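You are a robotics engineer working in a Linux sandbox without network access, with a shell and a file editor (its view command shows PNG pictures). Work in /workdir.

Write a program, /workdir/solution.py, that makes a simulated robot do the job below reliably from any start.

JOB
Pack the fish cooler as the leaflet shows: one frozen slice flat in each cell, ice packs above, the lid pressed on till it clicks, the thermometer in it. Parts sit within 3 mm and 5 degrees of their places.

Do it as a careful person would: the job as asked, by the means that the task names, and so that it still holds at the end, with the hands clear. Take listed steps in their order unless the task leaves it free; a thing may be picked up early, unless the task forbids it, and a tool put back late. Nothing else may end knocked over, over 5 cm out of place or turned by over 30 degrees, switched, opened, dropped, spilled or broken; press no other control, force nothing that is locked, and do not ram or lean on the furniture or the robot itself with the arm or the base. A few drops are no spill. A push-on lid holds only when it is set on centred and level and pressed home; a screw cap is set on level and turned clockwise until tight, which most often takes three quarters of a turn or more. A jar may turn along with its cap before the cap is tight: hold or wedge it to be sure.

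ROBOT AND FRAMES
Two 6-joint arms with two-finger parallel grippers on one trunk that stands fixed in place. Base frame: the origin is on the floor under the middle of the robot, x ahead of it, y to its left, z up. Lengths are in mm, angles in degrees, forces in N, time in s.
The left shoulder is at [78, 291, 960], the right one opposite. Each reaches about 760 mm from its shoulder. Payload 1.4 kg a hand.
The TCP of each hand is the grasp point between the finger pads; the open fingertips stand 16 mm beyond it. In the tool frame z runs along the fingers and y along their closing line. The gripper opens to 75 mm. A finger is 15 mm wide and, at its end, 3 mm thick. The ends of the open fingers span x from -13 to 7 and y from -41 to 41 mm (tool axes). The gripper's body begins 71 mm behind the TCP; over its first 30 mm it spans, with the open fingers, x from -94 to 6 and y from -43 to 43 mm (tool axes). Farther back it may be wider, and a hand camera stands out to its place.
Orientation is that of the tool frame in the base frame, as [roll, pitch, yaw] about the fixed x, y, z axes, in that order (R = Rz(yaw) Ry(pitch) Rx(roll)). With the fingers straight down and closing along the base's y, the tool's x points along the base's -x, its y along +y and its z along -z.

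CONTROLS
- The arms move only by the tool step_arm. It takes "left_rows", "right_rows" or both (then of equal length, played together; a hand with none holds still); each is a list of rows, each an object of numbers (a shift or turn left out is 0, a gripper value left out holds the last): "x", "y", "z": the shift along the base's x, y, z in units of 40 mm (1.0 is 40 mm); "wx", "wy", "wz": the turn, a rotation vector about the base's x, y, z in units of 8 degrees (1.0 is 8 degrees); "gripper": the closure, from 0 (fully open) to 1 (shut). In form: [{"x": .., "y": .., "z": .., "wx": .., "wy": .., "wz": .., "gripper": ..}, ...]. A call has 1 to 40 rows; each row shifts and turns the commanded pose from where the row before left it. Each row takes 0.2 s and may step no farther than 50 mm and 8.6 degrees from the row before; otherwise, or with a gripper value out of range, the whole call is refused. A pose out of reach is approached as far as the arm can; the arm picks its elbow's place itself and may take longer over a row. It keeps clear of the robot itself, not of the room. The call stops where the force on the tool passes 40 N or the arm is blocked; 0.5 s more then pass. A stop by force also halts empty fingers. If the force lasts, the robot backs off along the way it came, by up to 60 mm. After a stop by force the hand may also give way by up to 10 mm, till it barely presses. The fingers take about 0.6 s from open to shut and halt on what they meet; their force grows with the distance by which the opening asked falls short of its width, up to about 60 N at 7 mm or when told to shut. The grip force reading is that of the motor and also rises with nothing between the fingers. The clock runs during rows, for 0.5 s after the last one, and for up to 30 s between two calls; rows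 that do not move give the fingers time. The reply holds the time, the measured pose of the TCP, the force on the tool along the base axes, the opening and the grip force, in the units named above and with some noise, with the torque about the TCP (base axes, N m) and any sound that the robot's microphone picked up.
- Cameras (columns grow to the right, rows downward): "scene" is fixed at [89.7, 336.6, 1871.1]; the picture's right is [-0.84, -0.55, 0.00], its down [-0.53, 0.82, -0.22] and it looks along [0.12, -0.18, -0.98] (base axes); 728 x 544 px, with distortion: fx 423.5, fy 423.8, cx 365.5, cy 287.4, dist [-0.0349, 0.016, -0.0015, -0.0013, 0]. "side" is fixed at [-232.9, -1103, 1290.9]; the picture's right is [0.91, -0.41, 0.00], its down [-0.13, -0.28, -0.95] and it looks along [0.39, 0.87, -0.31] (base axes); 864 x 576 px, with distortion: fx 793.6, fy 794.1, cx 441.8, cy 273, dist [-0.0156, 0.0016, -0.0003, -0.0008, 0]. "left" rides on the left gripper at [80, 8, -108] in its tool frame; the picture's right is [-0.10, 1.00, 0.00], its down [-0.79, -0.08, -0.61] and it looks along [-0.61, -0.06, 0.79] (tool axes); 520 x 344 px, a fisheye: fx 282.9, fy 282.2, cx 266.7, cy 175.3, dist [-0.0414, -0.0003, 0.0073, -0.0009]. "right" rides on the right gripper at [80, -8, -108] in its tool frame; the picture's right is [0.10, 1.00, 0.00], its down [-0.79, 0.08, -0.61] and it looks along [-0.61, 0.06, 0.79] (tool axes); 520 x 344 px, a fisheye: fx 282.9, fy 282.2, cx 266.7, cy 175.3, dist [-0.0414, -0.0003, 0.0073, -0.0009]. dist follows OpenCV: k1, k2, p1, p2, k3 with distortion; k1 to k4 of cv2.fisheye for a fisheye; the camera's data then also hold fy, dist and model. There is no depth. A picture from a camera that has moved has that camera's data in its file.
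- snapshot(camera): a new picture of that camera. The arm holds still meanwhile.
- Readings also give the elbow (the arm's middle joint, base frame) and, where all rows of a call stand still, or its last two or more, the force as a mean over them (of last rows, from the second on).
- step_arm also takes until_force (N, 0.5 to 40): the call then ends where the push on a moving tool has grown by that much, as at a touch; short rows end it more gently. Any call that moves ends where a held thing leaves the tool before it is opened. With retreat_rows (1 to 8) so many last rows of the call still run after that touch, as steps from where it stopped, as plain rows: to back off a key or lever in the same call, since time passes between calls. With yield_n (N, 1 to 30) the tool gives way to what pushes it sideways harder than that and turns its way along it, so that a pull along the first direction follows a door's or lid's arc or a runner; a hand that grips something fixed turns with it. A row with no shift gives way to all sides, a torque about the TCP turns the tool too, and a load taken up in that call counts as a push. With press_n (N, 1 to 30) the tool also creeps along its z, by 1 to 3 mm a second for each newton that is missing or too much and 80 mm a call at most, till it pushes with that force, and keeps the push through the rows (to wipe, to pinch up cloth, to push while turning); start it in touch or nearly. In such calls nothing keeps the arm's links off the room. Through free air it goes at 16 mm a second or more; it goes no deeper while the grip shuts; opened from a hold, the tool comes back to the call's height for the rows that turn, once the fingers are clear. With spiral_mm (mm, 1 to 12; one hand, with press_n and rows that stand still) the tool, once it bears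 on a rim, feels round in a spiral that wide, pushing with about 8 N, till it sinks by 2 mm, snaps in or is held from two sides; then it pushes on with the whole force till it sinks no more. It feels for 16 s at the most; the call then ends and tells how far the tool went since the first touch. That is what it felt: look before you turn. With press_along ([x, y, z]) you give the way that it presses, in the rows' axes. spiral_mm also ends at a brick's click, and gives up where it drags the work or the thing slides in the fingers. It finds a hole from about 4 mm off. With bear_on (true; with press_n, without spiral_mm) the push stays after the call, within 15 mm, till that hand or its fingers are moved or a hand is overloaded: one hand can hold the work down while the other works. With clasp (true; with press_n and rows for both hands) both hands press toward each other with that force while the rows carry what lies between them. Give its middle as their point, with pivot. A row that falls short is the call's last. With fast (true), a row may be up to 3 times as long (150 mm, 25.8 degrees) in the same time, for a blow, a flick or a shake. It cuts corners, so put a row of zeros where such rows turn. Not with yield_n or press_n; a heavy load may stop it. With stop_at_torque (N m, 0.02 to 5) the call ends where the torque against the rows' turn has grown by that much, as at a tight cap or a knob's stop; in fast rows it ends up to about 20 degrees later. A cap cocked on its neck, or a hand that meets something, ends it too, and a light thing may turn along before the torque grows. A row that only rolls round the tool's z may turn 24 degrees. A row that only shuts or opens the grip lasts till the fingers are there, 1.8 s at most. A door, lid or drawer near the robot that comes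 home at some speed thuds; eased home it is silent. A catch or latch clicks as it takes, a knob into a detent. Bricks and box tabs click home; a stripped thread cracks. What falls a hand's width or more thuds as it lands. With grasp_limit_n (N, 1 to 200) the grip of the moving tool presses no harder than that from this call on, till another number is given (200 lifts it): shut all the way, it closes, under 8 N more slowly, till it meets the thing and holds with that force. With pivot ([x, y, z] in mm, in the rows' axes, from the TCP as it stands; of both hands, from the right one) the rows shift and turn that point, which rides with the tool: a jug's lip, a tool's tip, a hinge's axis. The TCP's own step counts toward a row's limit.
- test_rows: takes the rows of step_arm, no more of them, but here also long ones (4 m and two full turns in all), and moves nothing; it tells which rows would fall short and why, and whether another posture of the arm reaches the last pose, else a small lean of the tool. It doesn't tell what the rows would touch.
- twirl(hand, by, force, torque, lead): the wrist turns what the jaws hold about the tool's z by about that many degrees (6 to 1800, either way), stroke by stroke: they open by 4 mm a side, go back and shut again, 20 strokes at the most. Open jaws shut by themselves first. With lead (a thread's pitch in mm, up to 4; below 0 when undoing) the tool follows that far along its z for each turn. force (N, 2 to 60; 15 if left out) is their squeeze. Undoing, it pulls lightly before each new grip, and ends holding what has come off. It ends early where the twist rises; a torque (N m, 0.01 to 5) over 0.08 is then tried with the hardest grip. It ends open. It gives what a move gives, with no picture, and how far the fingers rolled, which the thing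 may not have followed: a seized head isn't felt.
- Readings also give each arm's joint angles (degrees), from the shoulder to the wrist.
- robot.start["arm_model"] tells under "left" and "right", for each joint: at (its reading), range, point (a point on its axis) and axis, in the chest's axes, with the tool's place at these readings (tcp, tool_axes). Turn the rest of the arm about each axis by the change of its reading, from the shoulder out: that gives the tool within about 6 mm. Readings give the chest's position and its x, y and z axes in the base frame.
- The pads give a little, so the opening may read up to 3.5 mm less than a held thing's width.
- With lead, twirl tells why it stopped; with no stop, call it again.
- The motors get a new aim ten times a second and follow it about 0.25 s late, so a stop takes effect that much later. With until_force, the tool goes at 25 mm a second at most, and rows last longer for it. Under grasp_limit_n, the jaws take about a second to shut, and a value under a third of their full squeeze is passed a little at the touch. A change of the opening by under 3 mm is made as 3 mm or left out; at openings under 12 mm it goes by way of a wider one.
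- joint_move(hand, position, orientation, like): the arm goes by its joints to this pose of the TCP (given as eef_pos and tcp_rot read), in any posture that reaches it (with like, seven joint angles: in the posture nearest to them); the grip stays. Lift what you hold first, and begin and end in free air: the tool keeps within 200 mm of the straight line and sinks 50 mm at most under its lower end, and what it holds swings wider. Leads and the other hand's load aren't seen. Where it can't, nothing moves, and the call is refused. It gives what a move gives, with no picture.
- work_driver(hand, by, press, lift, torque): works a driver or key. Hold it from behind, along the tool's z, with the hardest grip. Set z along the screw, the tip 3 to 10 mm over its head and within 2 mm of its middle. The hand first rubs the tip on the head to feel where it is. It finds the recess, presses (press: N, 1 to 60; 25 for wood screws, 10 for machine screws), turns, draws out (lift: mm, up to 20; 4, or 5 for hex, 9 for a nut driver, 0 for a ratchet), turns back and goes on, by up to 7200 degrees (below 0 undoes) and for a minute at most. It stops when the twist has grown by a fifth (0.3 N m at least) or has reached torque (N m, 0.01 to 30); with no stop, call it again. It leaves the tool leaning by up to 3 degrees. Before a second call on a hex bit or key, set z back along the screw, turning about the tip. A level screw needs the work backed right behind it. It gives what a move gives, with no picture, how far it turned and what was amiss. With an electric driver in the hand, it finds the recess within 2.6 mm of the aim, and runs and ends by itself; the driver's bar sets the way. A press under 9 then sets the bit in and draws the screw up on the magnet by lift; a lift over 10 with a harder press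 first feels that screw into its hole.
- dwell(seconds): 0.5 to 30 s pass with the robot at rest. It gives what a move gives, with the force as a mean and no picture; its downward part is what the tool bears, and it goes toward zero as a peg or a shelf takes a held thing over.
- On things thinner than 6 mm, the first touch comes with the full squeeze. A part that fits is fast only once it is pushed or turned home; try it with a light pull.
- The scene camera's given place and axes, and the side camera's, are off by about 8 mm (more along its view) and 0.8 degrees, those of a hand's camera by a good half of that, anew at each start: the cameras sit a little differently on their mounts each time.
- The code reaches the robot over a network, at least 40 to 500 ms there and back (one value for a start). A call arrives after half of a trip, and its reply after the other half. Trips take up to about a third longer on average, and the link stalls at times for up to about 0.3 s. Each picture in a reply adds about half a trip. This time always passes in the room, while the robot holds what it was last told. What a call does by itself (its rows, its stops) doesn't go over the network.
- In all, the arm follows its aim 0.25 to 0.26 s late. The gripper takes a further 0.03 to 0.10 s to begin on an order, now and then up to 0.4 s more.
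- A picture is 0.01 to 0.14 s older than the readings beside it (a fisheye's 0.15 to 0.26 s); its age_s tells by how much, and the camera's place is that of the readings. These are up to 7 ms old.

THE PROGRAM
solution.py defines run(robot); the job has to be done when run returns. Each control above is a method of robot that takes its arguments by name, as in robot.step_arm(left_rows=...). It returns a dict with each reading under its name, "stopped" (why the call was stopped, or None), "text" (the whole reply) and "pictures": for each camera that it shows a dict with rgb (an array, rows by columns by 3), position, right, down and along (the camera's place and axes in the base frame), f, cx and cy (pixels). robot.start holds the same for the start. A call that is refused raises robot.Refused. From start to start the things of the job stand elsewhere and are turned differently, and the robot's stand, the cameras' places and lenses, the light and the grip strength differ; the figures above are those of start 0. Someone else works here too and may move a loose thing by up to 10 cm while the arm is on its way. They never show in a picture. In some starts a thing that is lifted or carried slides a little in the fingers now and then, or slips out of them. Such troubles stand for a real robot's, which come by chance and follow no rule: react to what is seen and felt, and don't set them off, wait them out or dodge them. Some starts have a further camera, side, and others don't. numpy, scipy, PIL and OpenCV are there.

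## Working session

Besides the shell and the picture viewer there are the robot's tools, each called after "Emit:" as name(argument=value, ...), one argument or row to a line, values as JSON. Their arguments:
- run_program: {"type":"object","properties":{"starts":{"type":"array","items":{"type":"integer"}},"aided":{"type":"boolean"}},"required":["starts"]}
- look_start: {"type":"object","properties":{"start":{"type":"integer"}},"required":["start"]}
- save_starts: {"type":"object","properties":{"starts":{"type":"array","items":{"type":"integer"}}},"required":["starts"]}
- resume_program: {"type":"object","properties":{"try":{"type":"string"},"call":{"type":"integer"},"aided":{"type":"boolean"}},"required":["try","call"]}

Start 0 reads:
time_s: 0.0
left_eef_pos: [289.5, 168.3, 1013.0]
left_tcp_rot: [179.9, 0.3, -180.0]
left_force: [-0.6, -0.5, 0.2]
left_ft_torque: [0.0, 0.01, -0.02]
left_grip_width: 75.0
left_finger_force: 0.0
left_joint angles: [25.8, 7.0, 0.0, 89.6, 83.1, 90.2, 25.8]
left_elbow: [106.9, 277.0, 1222.1]
right_eef_pos: [275.2, -441.1, 968.0]
right_tcp_rot: [-179.2, -0.2, 179.9]
right_force: [-0.6, 0.4, -0.1]
right_ft_torque: [0.0, -0.01, 0.0]
right_grip_width: 75.0
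right_finger_force: 0.0
right_joint angles: [-28.1, 4.9, 0.0, 102.3, 72.6, 90.8, -28.0]
right_elbow: [96.9, -319.9, 1223.1]
chest position: [0.1, -0.1, 960.0]
chest axes: [[1.0, 0.0, 0.0], [0.0, 1.0, 0.0], [0.0, 0.0, 1.0]]
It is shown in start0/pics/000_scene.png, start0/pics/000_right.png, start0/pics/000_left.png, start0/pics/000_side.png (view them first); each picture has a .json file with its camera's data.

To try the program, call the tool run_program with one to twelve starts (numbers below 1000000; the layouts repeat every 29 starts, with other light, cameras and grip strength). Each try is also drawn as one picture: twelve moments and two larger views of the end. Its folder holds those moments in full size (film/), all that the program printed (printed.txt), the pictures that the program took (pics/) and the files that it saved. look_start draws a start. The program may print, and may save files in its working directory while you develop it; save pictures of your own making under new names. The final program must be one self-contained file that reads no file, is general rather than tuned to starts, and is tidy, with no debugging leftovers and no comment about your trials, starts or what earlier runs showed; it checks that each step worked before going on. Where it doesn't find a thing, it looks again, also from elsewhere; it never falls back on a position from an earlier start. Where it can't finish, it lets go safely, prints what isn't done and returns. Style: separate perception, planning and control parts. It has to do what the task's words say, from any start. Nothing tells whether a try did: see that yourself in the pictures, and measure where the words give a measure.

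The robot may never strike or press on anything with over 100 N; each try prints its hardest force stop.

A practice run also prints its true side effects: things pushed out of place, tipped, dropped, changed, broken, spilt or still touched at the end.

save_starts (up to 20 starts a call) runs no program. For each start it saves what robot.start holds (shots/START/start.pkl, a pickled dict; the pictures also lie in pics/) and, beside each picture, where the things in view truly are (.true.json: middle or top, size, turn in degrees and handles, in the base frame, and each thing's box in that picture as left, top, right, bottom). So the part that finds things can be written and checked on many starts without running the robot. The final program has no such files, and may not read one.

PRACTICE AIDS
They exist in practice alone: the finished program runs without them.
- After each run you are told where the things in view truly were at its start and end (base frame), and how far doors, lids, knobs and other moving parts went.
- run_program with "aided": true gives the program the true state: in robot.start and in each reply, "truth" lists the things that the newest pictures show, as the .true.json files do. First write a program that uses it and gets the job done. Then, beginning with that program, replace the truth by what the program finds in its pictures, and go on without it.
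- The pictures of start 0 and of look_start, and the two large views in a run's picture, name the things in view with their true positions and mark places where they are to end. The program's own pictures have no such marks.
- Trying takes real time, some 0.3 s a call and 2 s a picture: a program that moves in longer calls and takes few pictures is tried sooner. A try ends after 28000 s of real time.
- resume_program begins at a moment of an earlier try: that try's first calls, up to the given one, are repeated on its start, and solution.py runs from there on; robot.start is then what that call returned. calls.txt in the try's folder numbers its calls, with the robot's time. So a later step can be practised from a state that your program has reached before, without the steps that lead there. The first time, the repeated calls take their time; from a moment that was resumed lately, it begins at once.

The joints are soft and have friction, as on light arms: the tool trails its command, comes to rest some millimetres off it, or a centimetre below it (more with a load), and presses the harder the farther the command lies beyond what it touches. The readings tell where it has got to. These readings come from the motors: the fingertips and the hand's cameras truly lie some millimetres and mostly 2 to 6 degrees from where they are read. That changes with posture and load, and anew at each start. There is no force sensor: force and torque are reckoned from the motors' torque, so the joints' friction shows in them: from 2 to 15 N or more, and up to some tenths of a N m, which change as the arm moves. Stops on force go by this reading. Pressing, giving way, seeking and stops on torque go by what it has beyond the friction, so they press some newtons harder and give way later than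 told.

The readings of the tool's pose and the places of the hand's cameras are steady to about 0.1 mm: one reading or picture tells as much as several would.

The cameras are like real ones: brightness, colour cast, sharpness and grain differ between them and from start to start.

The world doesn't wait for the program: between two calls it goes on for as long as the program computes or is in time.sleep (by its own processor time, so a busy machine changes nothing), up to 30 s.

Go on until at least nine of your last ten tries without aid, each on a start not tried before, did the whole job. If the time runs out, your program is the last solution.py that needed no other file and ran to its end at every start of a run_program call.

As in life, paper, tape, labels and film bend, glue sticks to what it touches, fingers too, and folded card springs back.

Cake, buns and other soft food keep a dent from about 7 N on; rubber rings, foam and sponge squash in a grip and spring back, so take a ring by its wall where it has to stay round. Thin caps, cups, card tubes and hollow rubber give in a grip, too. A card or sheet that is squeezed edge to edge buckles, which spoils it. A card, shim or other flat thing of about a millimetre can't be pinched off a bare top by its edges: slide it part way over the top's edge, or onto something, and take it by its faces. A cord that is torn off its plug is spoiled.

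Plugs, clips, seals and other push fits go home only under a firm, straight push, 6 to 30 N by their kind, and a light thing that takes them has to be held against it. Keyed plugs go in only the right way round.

```bash
cd /workdir; ls -laR . | head -50; cat start0/pics/*.json; nproc; free -g; python3 -c "import sys, numpy, scipy, cv2, PIL; print(sys.version, numpy.__version__, scipy.__version__, cv2.__version__, PIL.__version__)"
```

```text
.:
total 16
drwxr-xr-x  4 agent agent 4096 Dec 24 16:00 .
drwxr-xr-x 22 root  root  4096 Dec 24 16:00 ..
drwxr-xr-x  2 agent agent 4096 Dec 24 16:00 pics
drwxr-xr-x  3 agent agent 4096 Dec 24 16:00 start0

./pics:
total 8
drwxr-xr-x 2 agent agent 4096 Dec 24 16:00 .
drwxr-xr-x 4 agent agent 4096 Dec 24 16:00 ..

./start0:
total 12
drwxr-xr-x 3 agent agent 4096 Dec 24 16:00 .
drwxr-xr-x 4 agent agent 4096 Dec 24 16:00 ..
drwxr-xr-x 2 agent agent 4096 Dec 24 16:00 pics

./start0/pics:
total 1808
drwxr-xr-x 2 agent agent   4096 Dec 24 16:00 .
drwxr-xr-x 3 agent agent   4096 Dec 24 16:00 ..
-rw-r--r-- 1 agent agent    274 Jan  1  1970 000_left.json
-rw-r--r-- 1 agent agent 290473 Jan  1  1970 000_left.png
-rw-r--r-- 1 agent agent    276 Jan  1  1970 000_right.json
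-rw-r--r-- 1 agent agent 239833 Jan  1  1970 000_right.png
-rw-r--r-- 1 agent agent    272 Jan  1  1970 000_scene.json
-rw-r--r-- 1 agent agent 611468 Jan  1  1970 000_scene.png
-rw-r--r-- 1 agent agent    278 Jan  1  1970 000_side.json
-rw-r--r-- 1 agent agent 678935 Jan  1  1970 000_side.png
{"position": [209.5, 177.3, 1122.0], "right": [0.0998, 0.995, 0.0001], "down": [0.7823, -0.0785, 0.6179], "along": [0.6148, -0.0616, -0.7863], "f": 282.9, "cx": 266.7, "cy": 175.3, "fy": 282.2, "dist": [-0.0414, -0.0003, 0.0073, -0.0009], "model": "fisheye", "age_s": 0.215}{"position": [195.7, -447.2, 1075.6], "right": [-0.0938, 0.9954, -0.0153], "down": [0.7882, 0.0837, 0.6096], "along": [0.6082, 0.0451, -0.7925], "f": 282.9, "cx": 266.7, "cy": 175.3, "fy": 282.2, "dist": [-0.0414, -0.0003, 0.0073, -0.0009], "model": "fisheye", "age_s": 0.197}{"position": [89.7, 336.6, 1871.1], "right": [-0.8384, -0.545, 0.0], "down": [-0.5317, 0.8179, -0.2201], "along": [0.12, -0.1845, -0.9755], "f": 423.5, "cx": 365.5, "cy": 287.4, "fy": 423.8, "dist": [-0.0349, 0.016, -0.0015, -0.0013, 0], "model": "radial", "age_s": 0.105}{"position": [-232.9, -1103.0, 1290.9], "right": [0.9121, -0.4099, 0.0], "down": [-0.1258, -0.2801, -0.9517], "along": [0.3901, 0.8681, -0.307], "f": 793.6, "cx": 441.8, "cy": 273.0, "fy": 794.1, "dist": [-0.0156, 0.0016, -0.0003, -0.0008, 0], "model": "radial", "age_s": 0.078}2
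               total        used        free      shared  buff/cache   available
Mem:               3           0           3           0           0           3
Swap:              0           0           0
3.13.15 (main, Aug  5 2026, 12:25:43) [GCC 15.3.0] 2.3.5 1.16.1 4.12.0 12.3.0
```

View /workdir/start0/pics/000_scene.png

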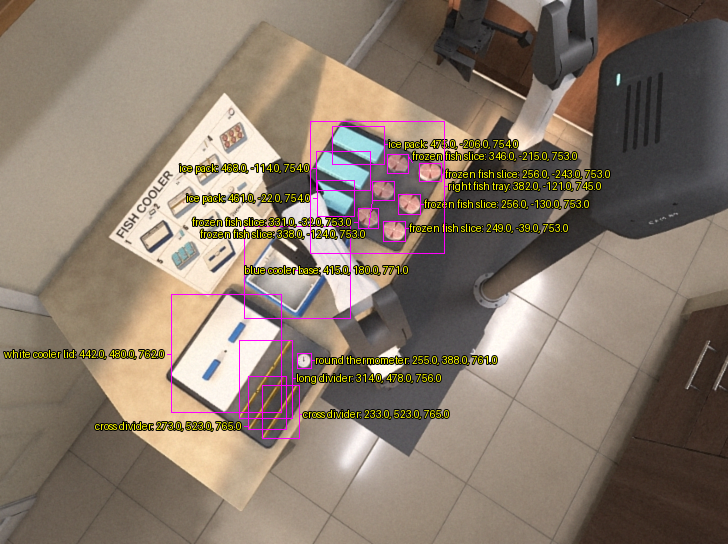

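View /workdir/start0/pics/000_right.png

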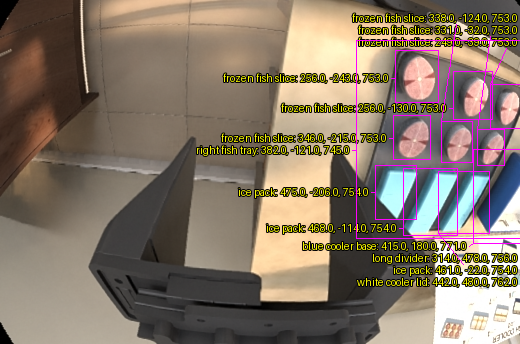

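View /workdir/start0/pics/000_left.png

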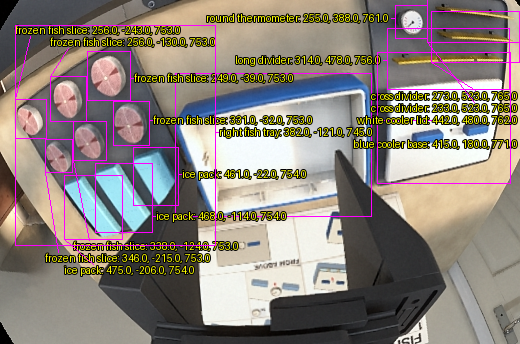

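View /workdir/start0/pics/000_side.png

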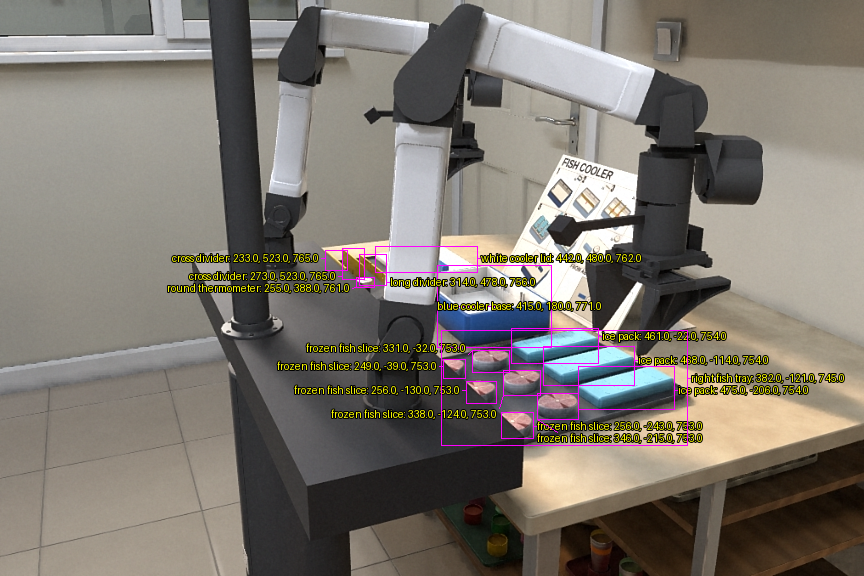

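Emit:
save_starts(
  starts=[0,1,2,3,4,5,6,7,8,9,10,11,12,13,14,15,16,17,18,19],
)

```text
shots/0: start.pkl, pics/000_scene.true.json, pics/000_right.true.json, pics/000_left.true.json, pics/000_side.true.json
shots/1: start.pkl, pics/000_scene.true.json, pics/000_right.true.json, pics/000_left.true.json, pics/000_side.true.json
shots/2: start.pkl, pics/000_scene.true.json, pics/000_right.true.json, pics/000_left.true.json, pics/000_side.true.json
shots/3: start.pkl, pics/000_scene.true.json, pics/000_right.true.json, pics/000_left.true.json, pics/000_side.true.json
shots/4: start.pkl, pics/000_scene.true.json, pics/000_right.true.json, pics/000_left.true.json, pics/000_side.true.json
shots/5: start.pkl, pics/000_scene.true.json, pics/000_right.true.json, pics/000_left.true.json, pics/000_side.true.json
shots/6: start.pkl, pics/000_scene.true.json, pics/000_right.true.json, pics/000_left.true.json, pics/000_side.true.json
shots/7: start.pkl, pics/000_scene.true.json, pics/000_right.true.json, pics/000_left.true.json, pics/000_side.true.json
shots/8: start.pkl, pics/000_scene.true.json, pics/000_right.true.json, pics/000_left.true.json, pics/000_side.true.json
shots/9: start.pkl, pics/000_scene.true.json, pics/000_right.true.json, pics/000_left.true.json, pics/000_side.true.json
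shots/10: start.pkl, pics/000_scene.true.json, pics/000_right.true.json, pics/000_left.true.json, pics/000_side.true.json
shots/11: start.pkl, pics/000_scene.true.json, pics/000_right.true.json, pics/000_left.true.json, pics/000_side.true.json
shots/12: start.pkl, pics/000_scene.true.json, pics/000_right.true.json, pics/000_left.true.json, pics/000_side.true.json
shots/13: start.pkl, pics/000_scene.true.json, pics/000_right.true.json, pics/000_left.true.json, pics/000_side.true.json
shots/14: start.pkl, pics/000_scene.true.json, pics/000_right.true.json, pics/000_left.true.json, pics/000_side.true.json
shots/15: start.pkl, pics/000_scene.true.json, pics/000_right.true.json, pics/000_left.true.json, pics/000_side.true.json
shots/16: start.pkl, pics/000_scene.true.json, pics/000_right.true.json, pics/000_left.true.json, pics/000_side.true.json
shots/17: start.pkl, pics/000_scene.true.json, pics/000_right.true.json, pics/000_left.true.json, pics/000_side.true.json
shots/18: start.pkl, pics/000_scene.true.json, pics/000_right.true.json, pics/000_left.true.json, pics/000_side.true.json
shots/19: start.pkl, pics/000_scene.true.json, pics/000_right.true.json, pics/000_left.true.json, pics/000_side.true.json
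```

```bash
cd /workdir; ls -la shots/0 shots/0/pics; cat shots/0/pics/000_scene.true.json; echo; python3 -c "
import pickle
s=pickle.load(open('shots/0/start.pkl','rb'))
for k,v in s.items():
    if k=='pictures':
        for c,p in v.items(): print(c,{a:(b if a!='rgb' else b.shape) for a,b in p.items()})
    else: print(k,':',v)
"
```

```text
shots/0:
total 3684
drwxr-xr-x  3 agent agent    4096 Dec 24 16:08 .
drwxr-xr-x 22 agent agent    4096 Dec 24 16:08 ..
drwxr-xr-x  2 agent agent    4096 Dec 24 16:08 pics
-rw-r--r--  1 agent agent 3759790 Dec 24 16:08 start.pkl

shots/0/pics:
total 1808
drwxr-xr-x 2 agent agent   4096 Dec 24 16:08 .
drwxr-xr-x 3 agent agent   4096 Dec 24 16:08 ..
-rw-r--r-- 1 agent agent    274 Jan  1  1970 000_left.json
-rw-r--r-- 1 agent agent 272083 Jan  1  1970 000_left.png
-rw-r--r-- 1 agent agent   2789 Jan  1  1970 000_left.true.json
-rw-r--r-- 1 agent agent    276 Jan  1  1970 000_right.json
-rw-r--r-- 1 agent agent 223614 Jan  1  1970 000_right.png
-rw-r--r-- 1 agent agent   2723 Jan  1  1970 000_right.true.json
-rw-r--r-- 1 agent agent    272 Jan  1  1970 000_scene.json
-rw-r--r-- 1 agent agent 618936 Jan  1  1970 000_scene.png
-rw-r--r-- 1 agent agent   2814 Jan  1  1970 000_scene.true.json
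-rw-r--r-- 1 agent agent    278 Jan  1  1970 000_side.json
-rw-r--r-- 1 agent agent 686731 Jan  1  1970 000_side.png
-rw-r--r-- 1 agent agent   2814 Jan  1  1970 000_side.true.json
{"time_s": 0.0, "things": [{"name": "blue cooler base", "centre": [415.0, 180.0, 771.0], "size": [252.0, 174.0, 62.0], "yaw": -90.0, "tilt": 0, "foot_top_z": [740.0, 802.0], "box": [244, 226, 350, 318]}, {"name": "long divider", "centre": [314.0, 478.0, 756.0], "size": [226.0, 3.0, 24.0], "yaw": -89.0, "tilt": 0, "foot_top_z": [744.0, 768.0], "box": [239, 340, 292, 418]}, {"name": "cross divider", "centre": [273.0, 523.0, 765.0], "size": [148.0, 3.0, 42.0], "yaw": -89.0, "tilt": 0, "foot_top_z": [744.0, 786.0], "box": [248, 376, 286, 429]}, {"name": "cross divider", "centre": [233.0, 523.0, 765.0], "size": [148.0, 3.0, 42.0], "yaw": -89.0, "tilt": 0, "foot_top_z": [744.0, 786.0], "box": [262, 385, 299, 438]}, {"name": "frozen fish slice", "centre": [249.0, -39.0, 753.0], "size": [50.0, 62.0, 18.0], "yaw": -78.0, "tilt": 0, "foot_top_z": [744.0, 762.0], "box": [383, 221, 405, 241]}, {"name": "frozen fish slice", "centre": [256.0, -130.0, 753.0], "size": [50.0, 62.0, 18.0], "yaw": -92.0, "tilt": 0, "foot_top_z": [744.0, 762.0], "box": [398, 194, 420, 214]}, {"name": "frozen fish slice", "centre": [256.0, -243.0, 753.0], "size": [50.0, 62.0, 18.0], "yaw": 120.0, "tilt": 0, "foot_top_z": [744.0, 762.0], "box": [419, 163, 441, 181]}, {"name": "frozen fish slice", "centre": [331.0, -32.0, 753.0], "size": [50.0, 62.0, 18.0], "yaw": -95.0, "tilt": 0, "foot_top_z": [744.0, 762.0], "box": [358, 208, 378, 228]}, {"name": "frozen fish slice", "centre": [338.0, -124.0, 753.0], "size": [50.0, 62.0, 18.0], "yaw": -81.0, "tilt": 0, "foot_top_z": [744.0, 762.0], "box": [372, 181, 394, 200]}, {"name": "frozen fish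 slice", "centre": [346.0, -215.0, 753.0], "size": [50.0, 62.0, 18.0], "yaw": 90.0, "tilt": 0, "foot_top_z": [744.0, 762.0], "box": [387, 154, 408, 173]}, {"name": "ice pack", "centre": [461.0, -22.0, 754.0], "size": [56.0, 147.0, 20.0], "yaw": -86.0, "tilt": 0, "foot_top_z": [744.0, 764.0], "box": [317, 180, 354, 216]}, {"name": "ice pack", "centre": [468.0, -114.0, 754.0], "size": [56.0, 147.0, 20.0], "yaw": -86.0, "tilt": 0, "foot_top_z": [744.0, 764.0], "box": [316, 151, 370, 190]}, {"name": "ice pack", "centre": [475.0, -206.0, 754.0], "size": [56.0, 147.0, 20.0], "yaw": -86.0, "tilt": 0, "foot_top_z": [744.0, 764.0], "box": [332, 126, 384, 164]}, {"name": "round thermometer", "centre": [255.0, 388.0, 761.0], "size": [36.0, 36.0, 28.0], "yaw": -89.0, "tilt": 0, "foot_top_z": [747.0, 775.0], "box": [297, 353, 311, 368]}, {"name": "white cooler lid", "centre": [442.0, 480.0, 762.0], "size": [252.0, 174.0, 36.0], "yaw": -89.0, "tilt": 0, "foot_top_z": [744.0, 780.0], "box": [171, 294, 281, 412]}, {"name": "right fish tray", "centre": [382.0, -121.0, 745.0], "size": [290.0, 340.0, 11.0], "yaw": -86.0, "tilt": 0, "foot_top_z": [740.0, 751.0], "box": [310, 121, 444, 253]}]}
stopped : None
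text : time_s: 0.0
left_eef_pos: [289.5, 168.3, 1013.0]
left_tcp_rot: [179.9, 0.3, -180.0]
left_force: [-0.6, -0.5, 0.2]
left_ft_torque: [0.0, 0.01, -0.02]
left_grip_width: 75.0
left_finger_force: 0.0
left_joint angles: [25.8, 7.0, 0.0, 89.6, 83.1, 90.2, 25.8]
left_elbow: [106.9, 277.0, 1222.1]
right_eef_pos: [275.2, -441.1, 968.0]
right_tcp_rot: [-179.2, -0.2, 179.9]
right_force: [-0.6, 0.4, -0.1]
right_ft_torque: [0.0, -0.01, 0.0]
right_grip_width: 75.0
right_finger_force: 0.0
right_joint angles: [-28.1, 4.9, 0.0, 102.3, 72.6, 90.8, -28.0]
right_elbow: [96.9, -319.9, 1223.1]
chest position: [0.1, -0.1, 960.0]
chest axes: [[1.0, 0.0, 0.0], [0.0, 1.0, 0.0], [0.0, 0.0, 1.0]]
time_s : 0.0
left_eef_pos : [289.5, 168.3, 1013.0]
left_tcp_rot : [179.9, 0.3, -180.0]
left_force : [-0.6, -0.5, 0.2]
left_ft_torque : [0.0, 0.01, -0.02]
left_grip_width : 75.0
left_finger_force : 0.0
left_joint angles : [25.8, 7.0, 0.0, 89.6, 83.1, 90.2, 25.8]
left_elbow : [106.9, 277.0, 1222.1]
right_eef_pos : [275.2, -441.1, 968.0]
right_tcp_rot : [-179.2, -0.2, 179.9]
right_force : [-0.6, 0.4, -0.1]
right_ft_torque : [0.0, -0.01, 0.0]
right_grip_width : 75.0
right_finger_force : 0.0
right_joint angles : [-28.1, 4.9, 0.0, 102.3, 72.6, 90.8, -28.0]
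right_elbow : [96.9, -319.9, 1223.1]
chest position : [0.1, -0.1, 960.0]
chest axes : [[1.0, 0.0, 0.0], [0.0, 1.0, 0.0], [0.0, 0.0, 1.0]]
scene {'position': array([  89.7,  336.6, 1871.1]), 'right': array([-0.8384, -0.545 ,  0.    ]), 'down': array([-0.5317,  0.8179, -0.2201]), 'along': array([ 0.12  , -0.1845, -0.9755]), 'f': 423.5, 'cx': 365.5, 'cy': 287.4, 'fy': 423.8, 'dist': array([-0.0349,  0.016 , -0.0015, -0.0013,  0.    ]), 'model': 'radial', 'age_s': 0.105, 'rgb': (544, 728, 3)}
right {'position': array([ 195.7, -447.2, 1075.6]), 'right': array([-0.0938,  0.9954, -0.0153]), 'down': array([0.7882, 0.0837, 0.6096]), 'along': array([ 0.6082,  0.0451, -0.7925]), 'f': 282.9, 'cx': 266.7, 'cy': 175.3, 'fy': 282.2, 'dist': array([-0.0414, -0.0003,  0.0073, -0.0009]), 'model': 'fisheye', 'age_s': 0.197, 'rgb': (344, 520, 3)}
left {'position': array([ 209.5,  177.3, 1122. ]), 'right': array([9.98e-02, 9.95e-01, 1.00e-04]), 'down': array([ 0.7823, -0.0785,  0.6179]), 'along': array([ 0.6148, -0.0616, -0.7863]), 'f': 282.9, 'cx': 266.7, 'cy': 175.3, 'fy': 282.2, 'dist': array([-0.0414, -0.0003,  0.0073, -0.0009]), 'model': 'fisheye', 'age_s': 0.215, 'rgb': (344, 520, 3)}
side {'position': array([ -232.9, -1103. ,  1290.9]), 'right': array([ 0.9121, -0.4099,  0.    ]), 'down': array([-0.1258, -0.2801, -0.9517]), 'along': array([ 0.3901,  0.8681, -0.307 ]), 'f': 793.6, 'cx': 441.8, 'cy': 273.0, 'fy': 794.1, 'dist': array([-0.0156,  0.0016, -0.0003, -0.0008,  0.    ]), 'model': 'radial', 'age_s': 0.078, 'rgb': (576, 864, 3)}
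arm_model : {'left': {'at': [25.81, 6.96, 0.0, 89.63, 83.14, 90.2, 25.79], 'range': [[-148.0, 173.0], [-88.0, 118.0], [0.0, 0.0], [2.0, 175.0], [-88.0, 88.0], [2.0, 178.0], [-118.0, 118.0]], 'point': [[60.0, 300.0, -40.9], [78.0, 291.3, 0.0], [78.0, 291.3, 0.0], [106.8, 277.3, 262.1], [332.1, 168.4, 293.5], [368.0, 151.0, 219.7], [332.6, 168.3, 184.2]], 'axis': [[0.0, 0.0, -1.0], [0.4354, 0.9002, 0.0], [0.0, 0.0, 0.0], [0.4354, 0.9002, 0.0], [0.4354, 0.9002, 0.0], [0.9002, -0.4354, 0.0048], [-0.0059, -0.0011, 1.0]], 'slides': [False, False, False, False, False, False, False], 'tcp': [289.4, 168.4, 53.0], 'tool_axes': [[-1.0, 0.0005, -0.0059], [0.0005, 1.0, 0.0011], [0.0059, 0.0011, -1.0]]}, 'right': {'at': [-28.13, 4.85, 0.0, 102.3, 72.63, 90.77, -28.02], 'range': [[-148.0, 173.0], [-88.0, 118.0], [0.0, 0.0], [2.0, 175.0], [-88.0, 88.0], [2.0, 178.0], [-118.0, 118.0]], 'point': [[60.0, -300.0, -40.9], [77.6, -309.4, 0.0], [77.6, -309.4, 0.0], [97.3, -319.9, 263.1], [319.4, -438.7, 248.1], [354.5, -457.4, 174.3], [319.5, -439.3, 138.8]], 'axis': [[0.0, 0.0, 1.0], [0.4715, 0.8819, 0.0], [0.0, 0.0, 0.0], [0.4715, 0.8819, 0.0], [0.4715, 0.8819, 0.0], [-0.8819, 0.4715, -0.0038], [-0.003, -0.0137, -0.9999]], 'slides': [False, False, False, False, False, False, False], 'tcp': [275.1, -441.0, 8.0], 'tool_axes': [[-1.0, 0.002, 0.003], [0.002, 0.9999, -0.0137], [-0.003, -0.0137, -0.9999]]}}
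```

Emit:
save_starts(
  starts=[20,21,22,23,24,25,26,27,28,29,30,31,32,33,34,35,36,37,38,39],
)

```text
shots/20: start.pkl, pics/000_scene.true.json, pics/000_right.true.json, pics/000_left.true.json, pics/000_side.true.json
shots/21: start.pkl, pics/000_scene.true.json, pics/000_right.true.json, pics/000_left.true.json, pics/000_side.true.json
shots/22: start.pkl, pics/000_scene.true.json, pics/000_right.true.json, pics/000_left.true.json, pics/000_side.true.json
shots/23: start.pkl, pics/000_scene.true.json, pics/000_right.true.json, pics/000_left.true.json, pics/000_side.true.json
shots/24: start.pkl, pics/000_scene.true.json, pics/000_right.true.json, pics/000_left.true.json, pics/000_side.true.json
shots/25: start.pkl, pics/000_scene.true.json, pics/000_right.true.json, pics/000_left.true.json, pics/000_side.true.json
shots/26: start.pkl, pics/000_scene.true.json, pics/000_right.true.json, pics/000_left.true.json, pics/000_side.true.json
shots/27: start.pkl, pics/000_scene.true.json, pics/000_right.true.json, pics/000_left.true.json, pics/000_side.true.json
shots/28: start.pkl, pics/000_scene.true.json, pics/000_right.true.json, pics/000_left.true.json, pics/000_side.true.json
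shots/29: start.pkl, pics/000_scene.true.json, pics/000_right.true.json, pics/000_left.true.json, pics/000_side.true.json
shots/30: start.pkl, pics/000_scene.true.json, pics/000_right.true.json, pics/000_left.true.json, pics/000_side.true.json
shots/31: start.pkl, pics/000_scene.true.json, pics/000_right.true.json, pics/000_left.true.json, pics/000_side.true.json
shots/32: start.pkl, pics/000_scene.true.json, pics/000_right.true.json, pics/000_left.true.json, pics/000_side.true.json
shots/33: start.pkl, pics/000_scene.true.json, pics/000_right.true.json, pics/000_left.true.json, pics/000_side.true.json
shots/34: start.pkl, pics/000_scene.true.json, pics/000_right.true.json, pics/000_left.true.json, pics/000_side.true.json
shots/35: start.pkl, pics/000_scene.true.json, pics/000_right.true.json, pics/000_left.true.json, pics/000_side.true.json
shots/36: start.pkl, pics/000_scene.true.json, pics/000_right.true.json, pics/000_left.true.json, pics/000_side.true.json
shots/37: start.pkl, pics/000_scene.true.json, pics/000_right.true.json, pics/000_left.true.json, pics/000_side.true.json
shots/38: start.pkl, pics/000_scene.true.json, pics/000_right.true.json, pics/000_left.true.json, pics/000_side.true.json
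shots/39: start.pkl, pics/000_scene.true.json, pics/000_right.true.json, pics/000_left.true.json, pics/000_side.true.json
```

```bash
cd /workdir; mkdir -p v; python3 -c "
import cv2, numpy as np
im=cv2.imread('shots/0/pics/000_scene.png')
c=im[80:460,90:470]
cv2.imwrite('v/a.png',cv2.resize(c,None,fx=3.5,fy=3.5,interpolation=cv2.INTER_CUBIC))
im=cv2.imread('shots/0/pics/000_left.png')
cv2.imwrite('v/b.png',cv2.resize(im,None,fx=3,fy=3,interpolation=cv2.INTER_CUBIC))
im=cv2.imread('shots/0/pics/000_side.png')
cv2.imwrite('v/c.png',cv2.resize(im[140:460,300:720],None,fx=3.5,fy=3.5,interpolation=cv2.INTER_CUBIC))
"
```

```text
(no output)
```

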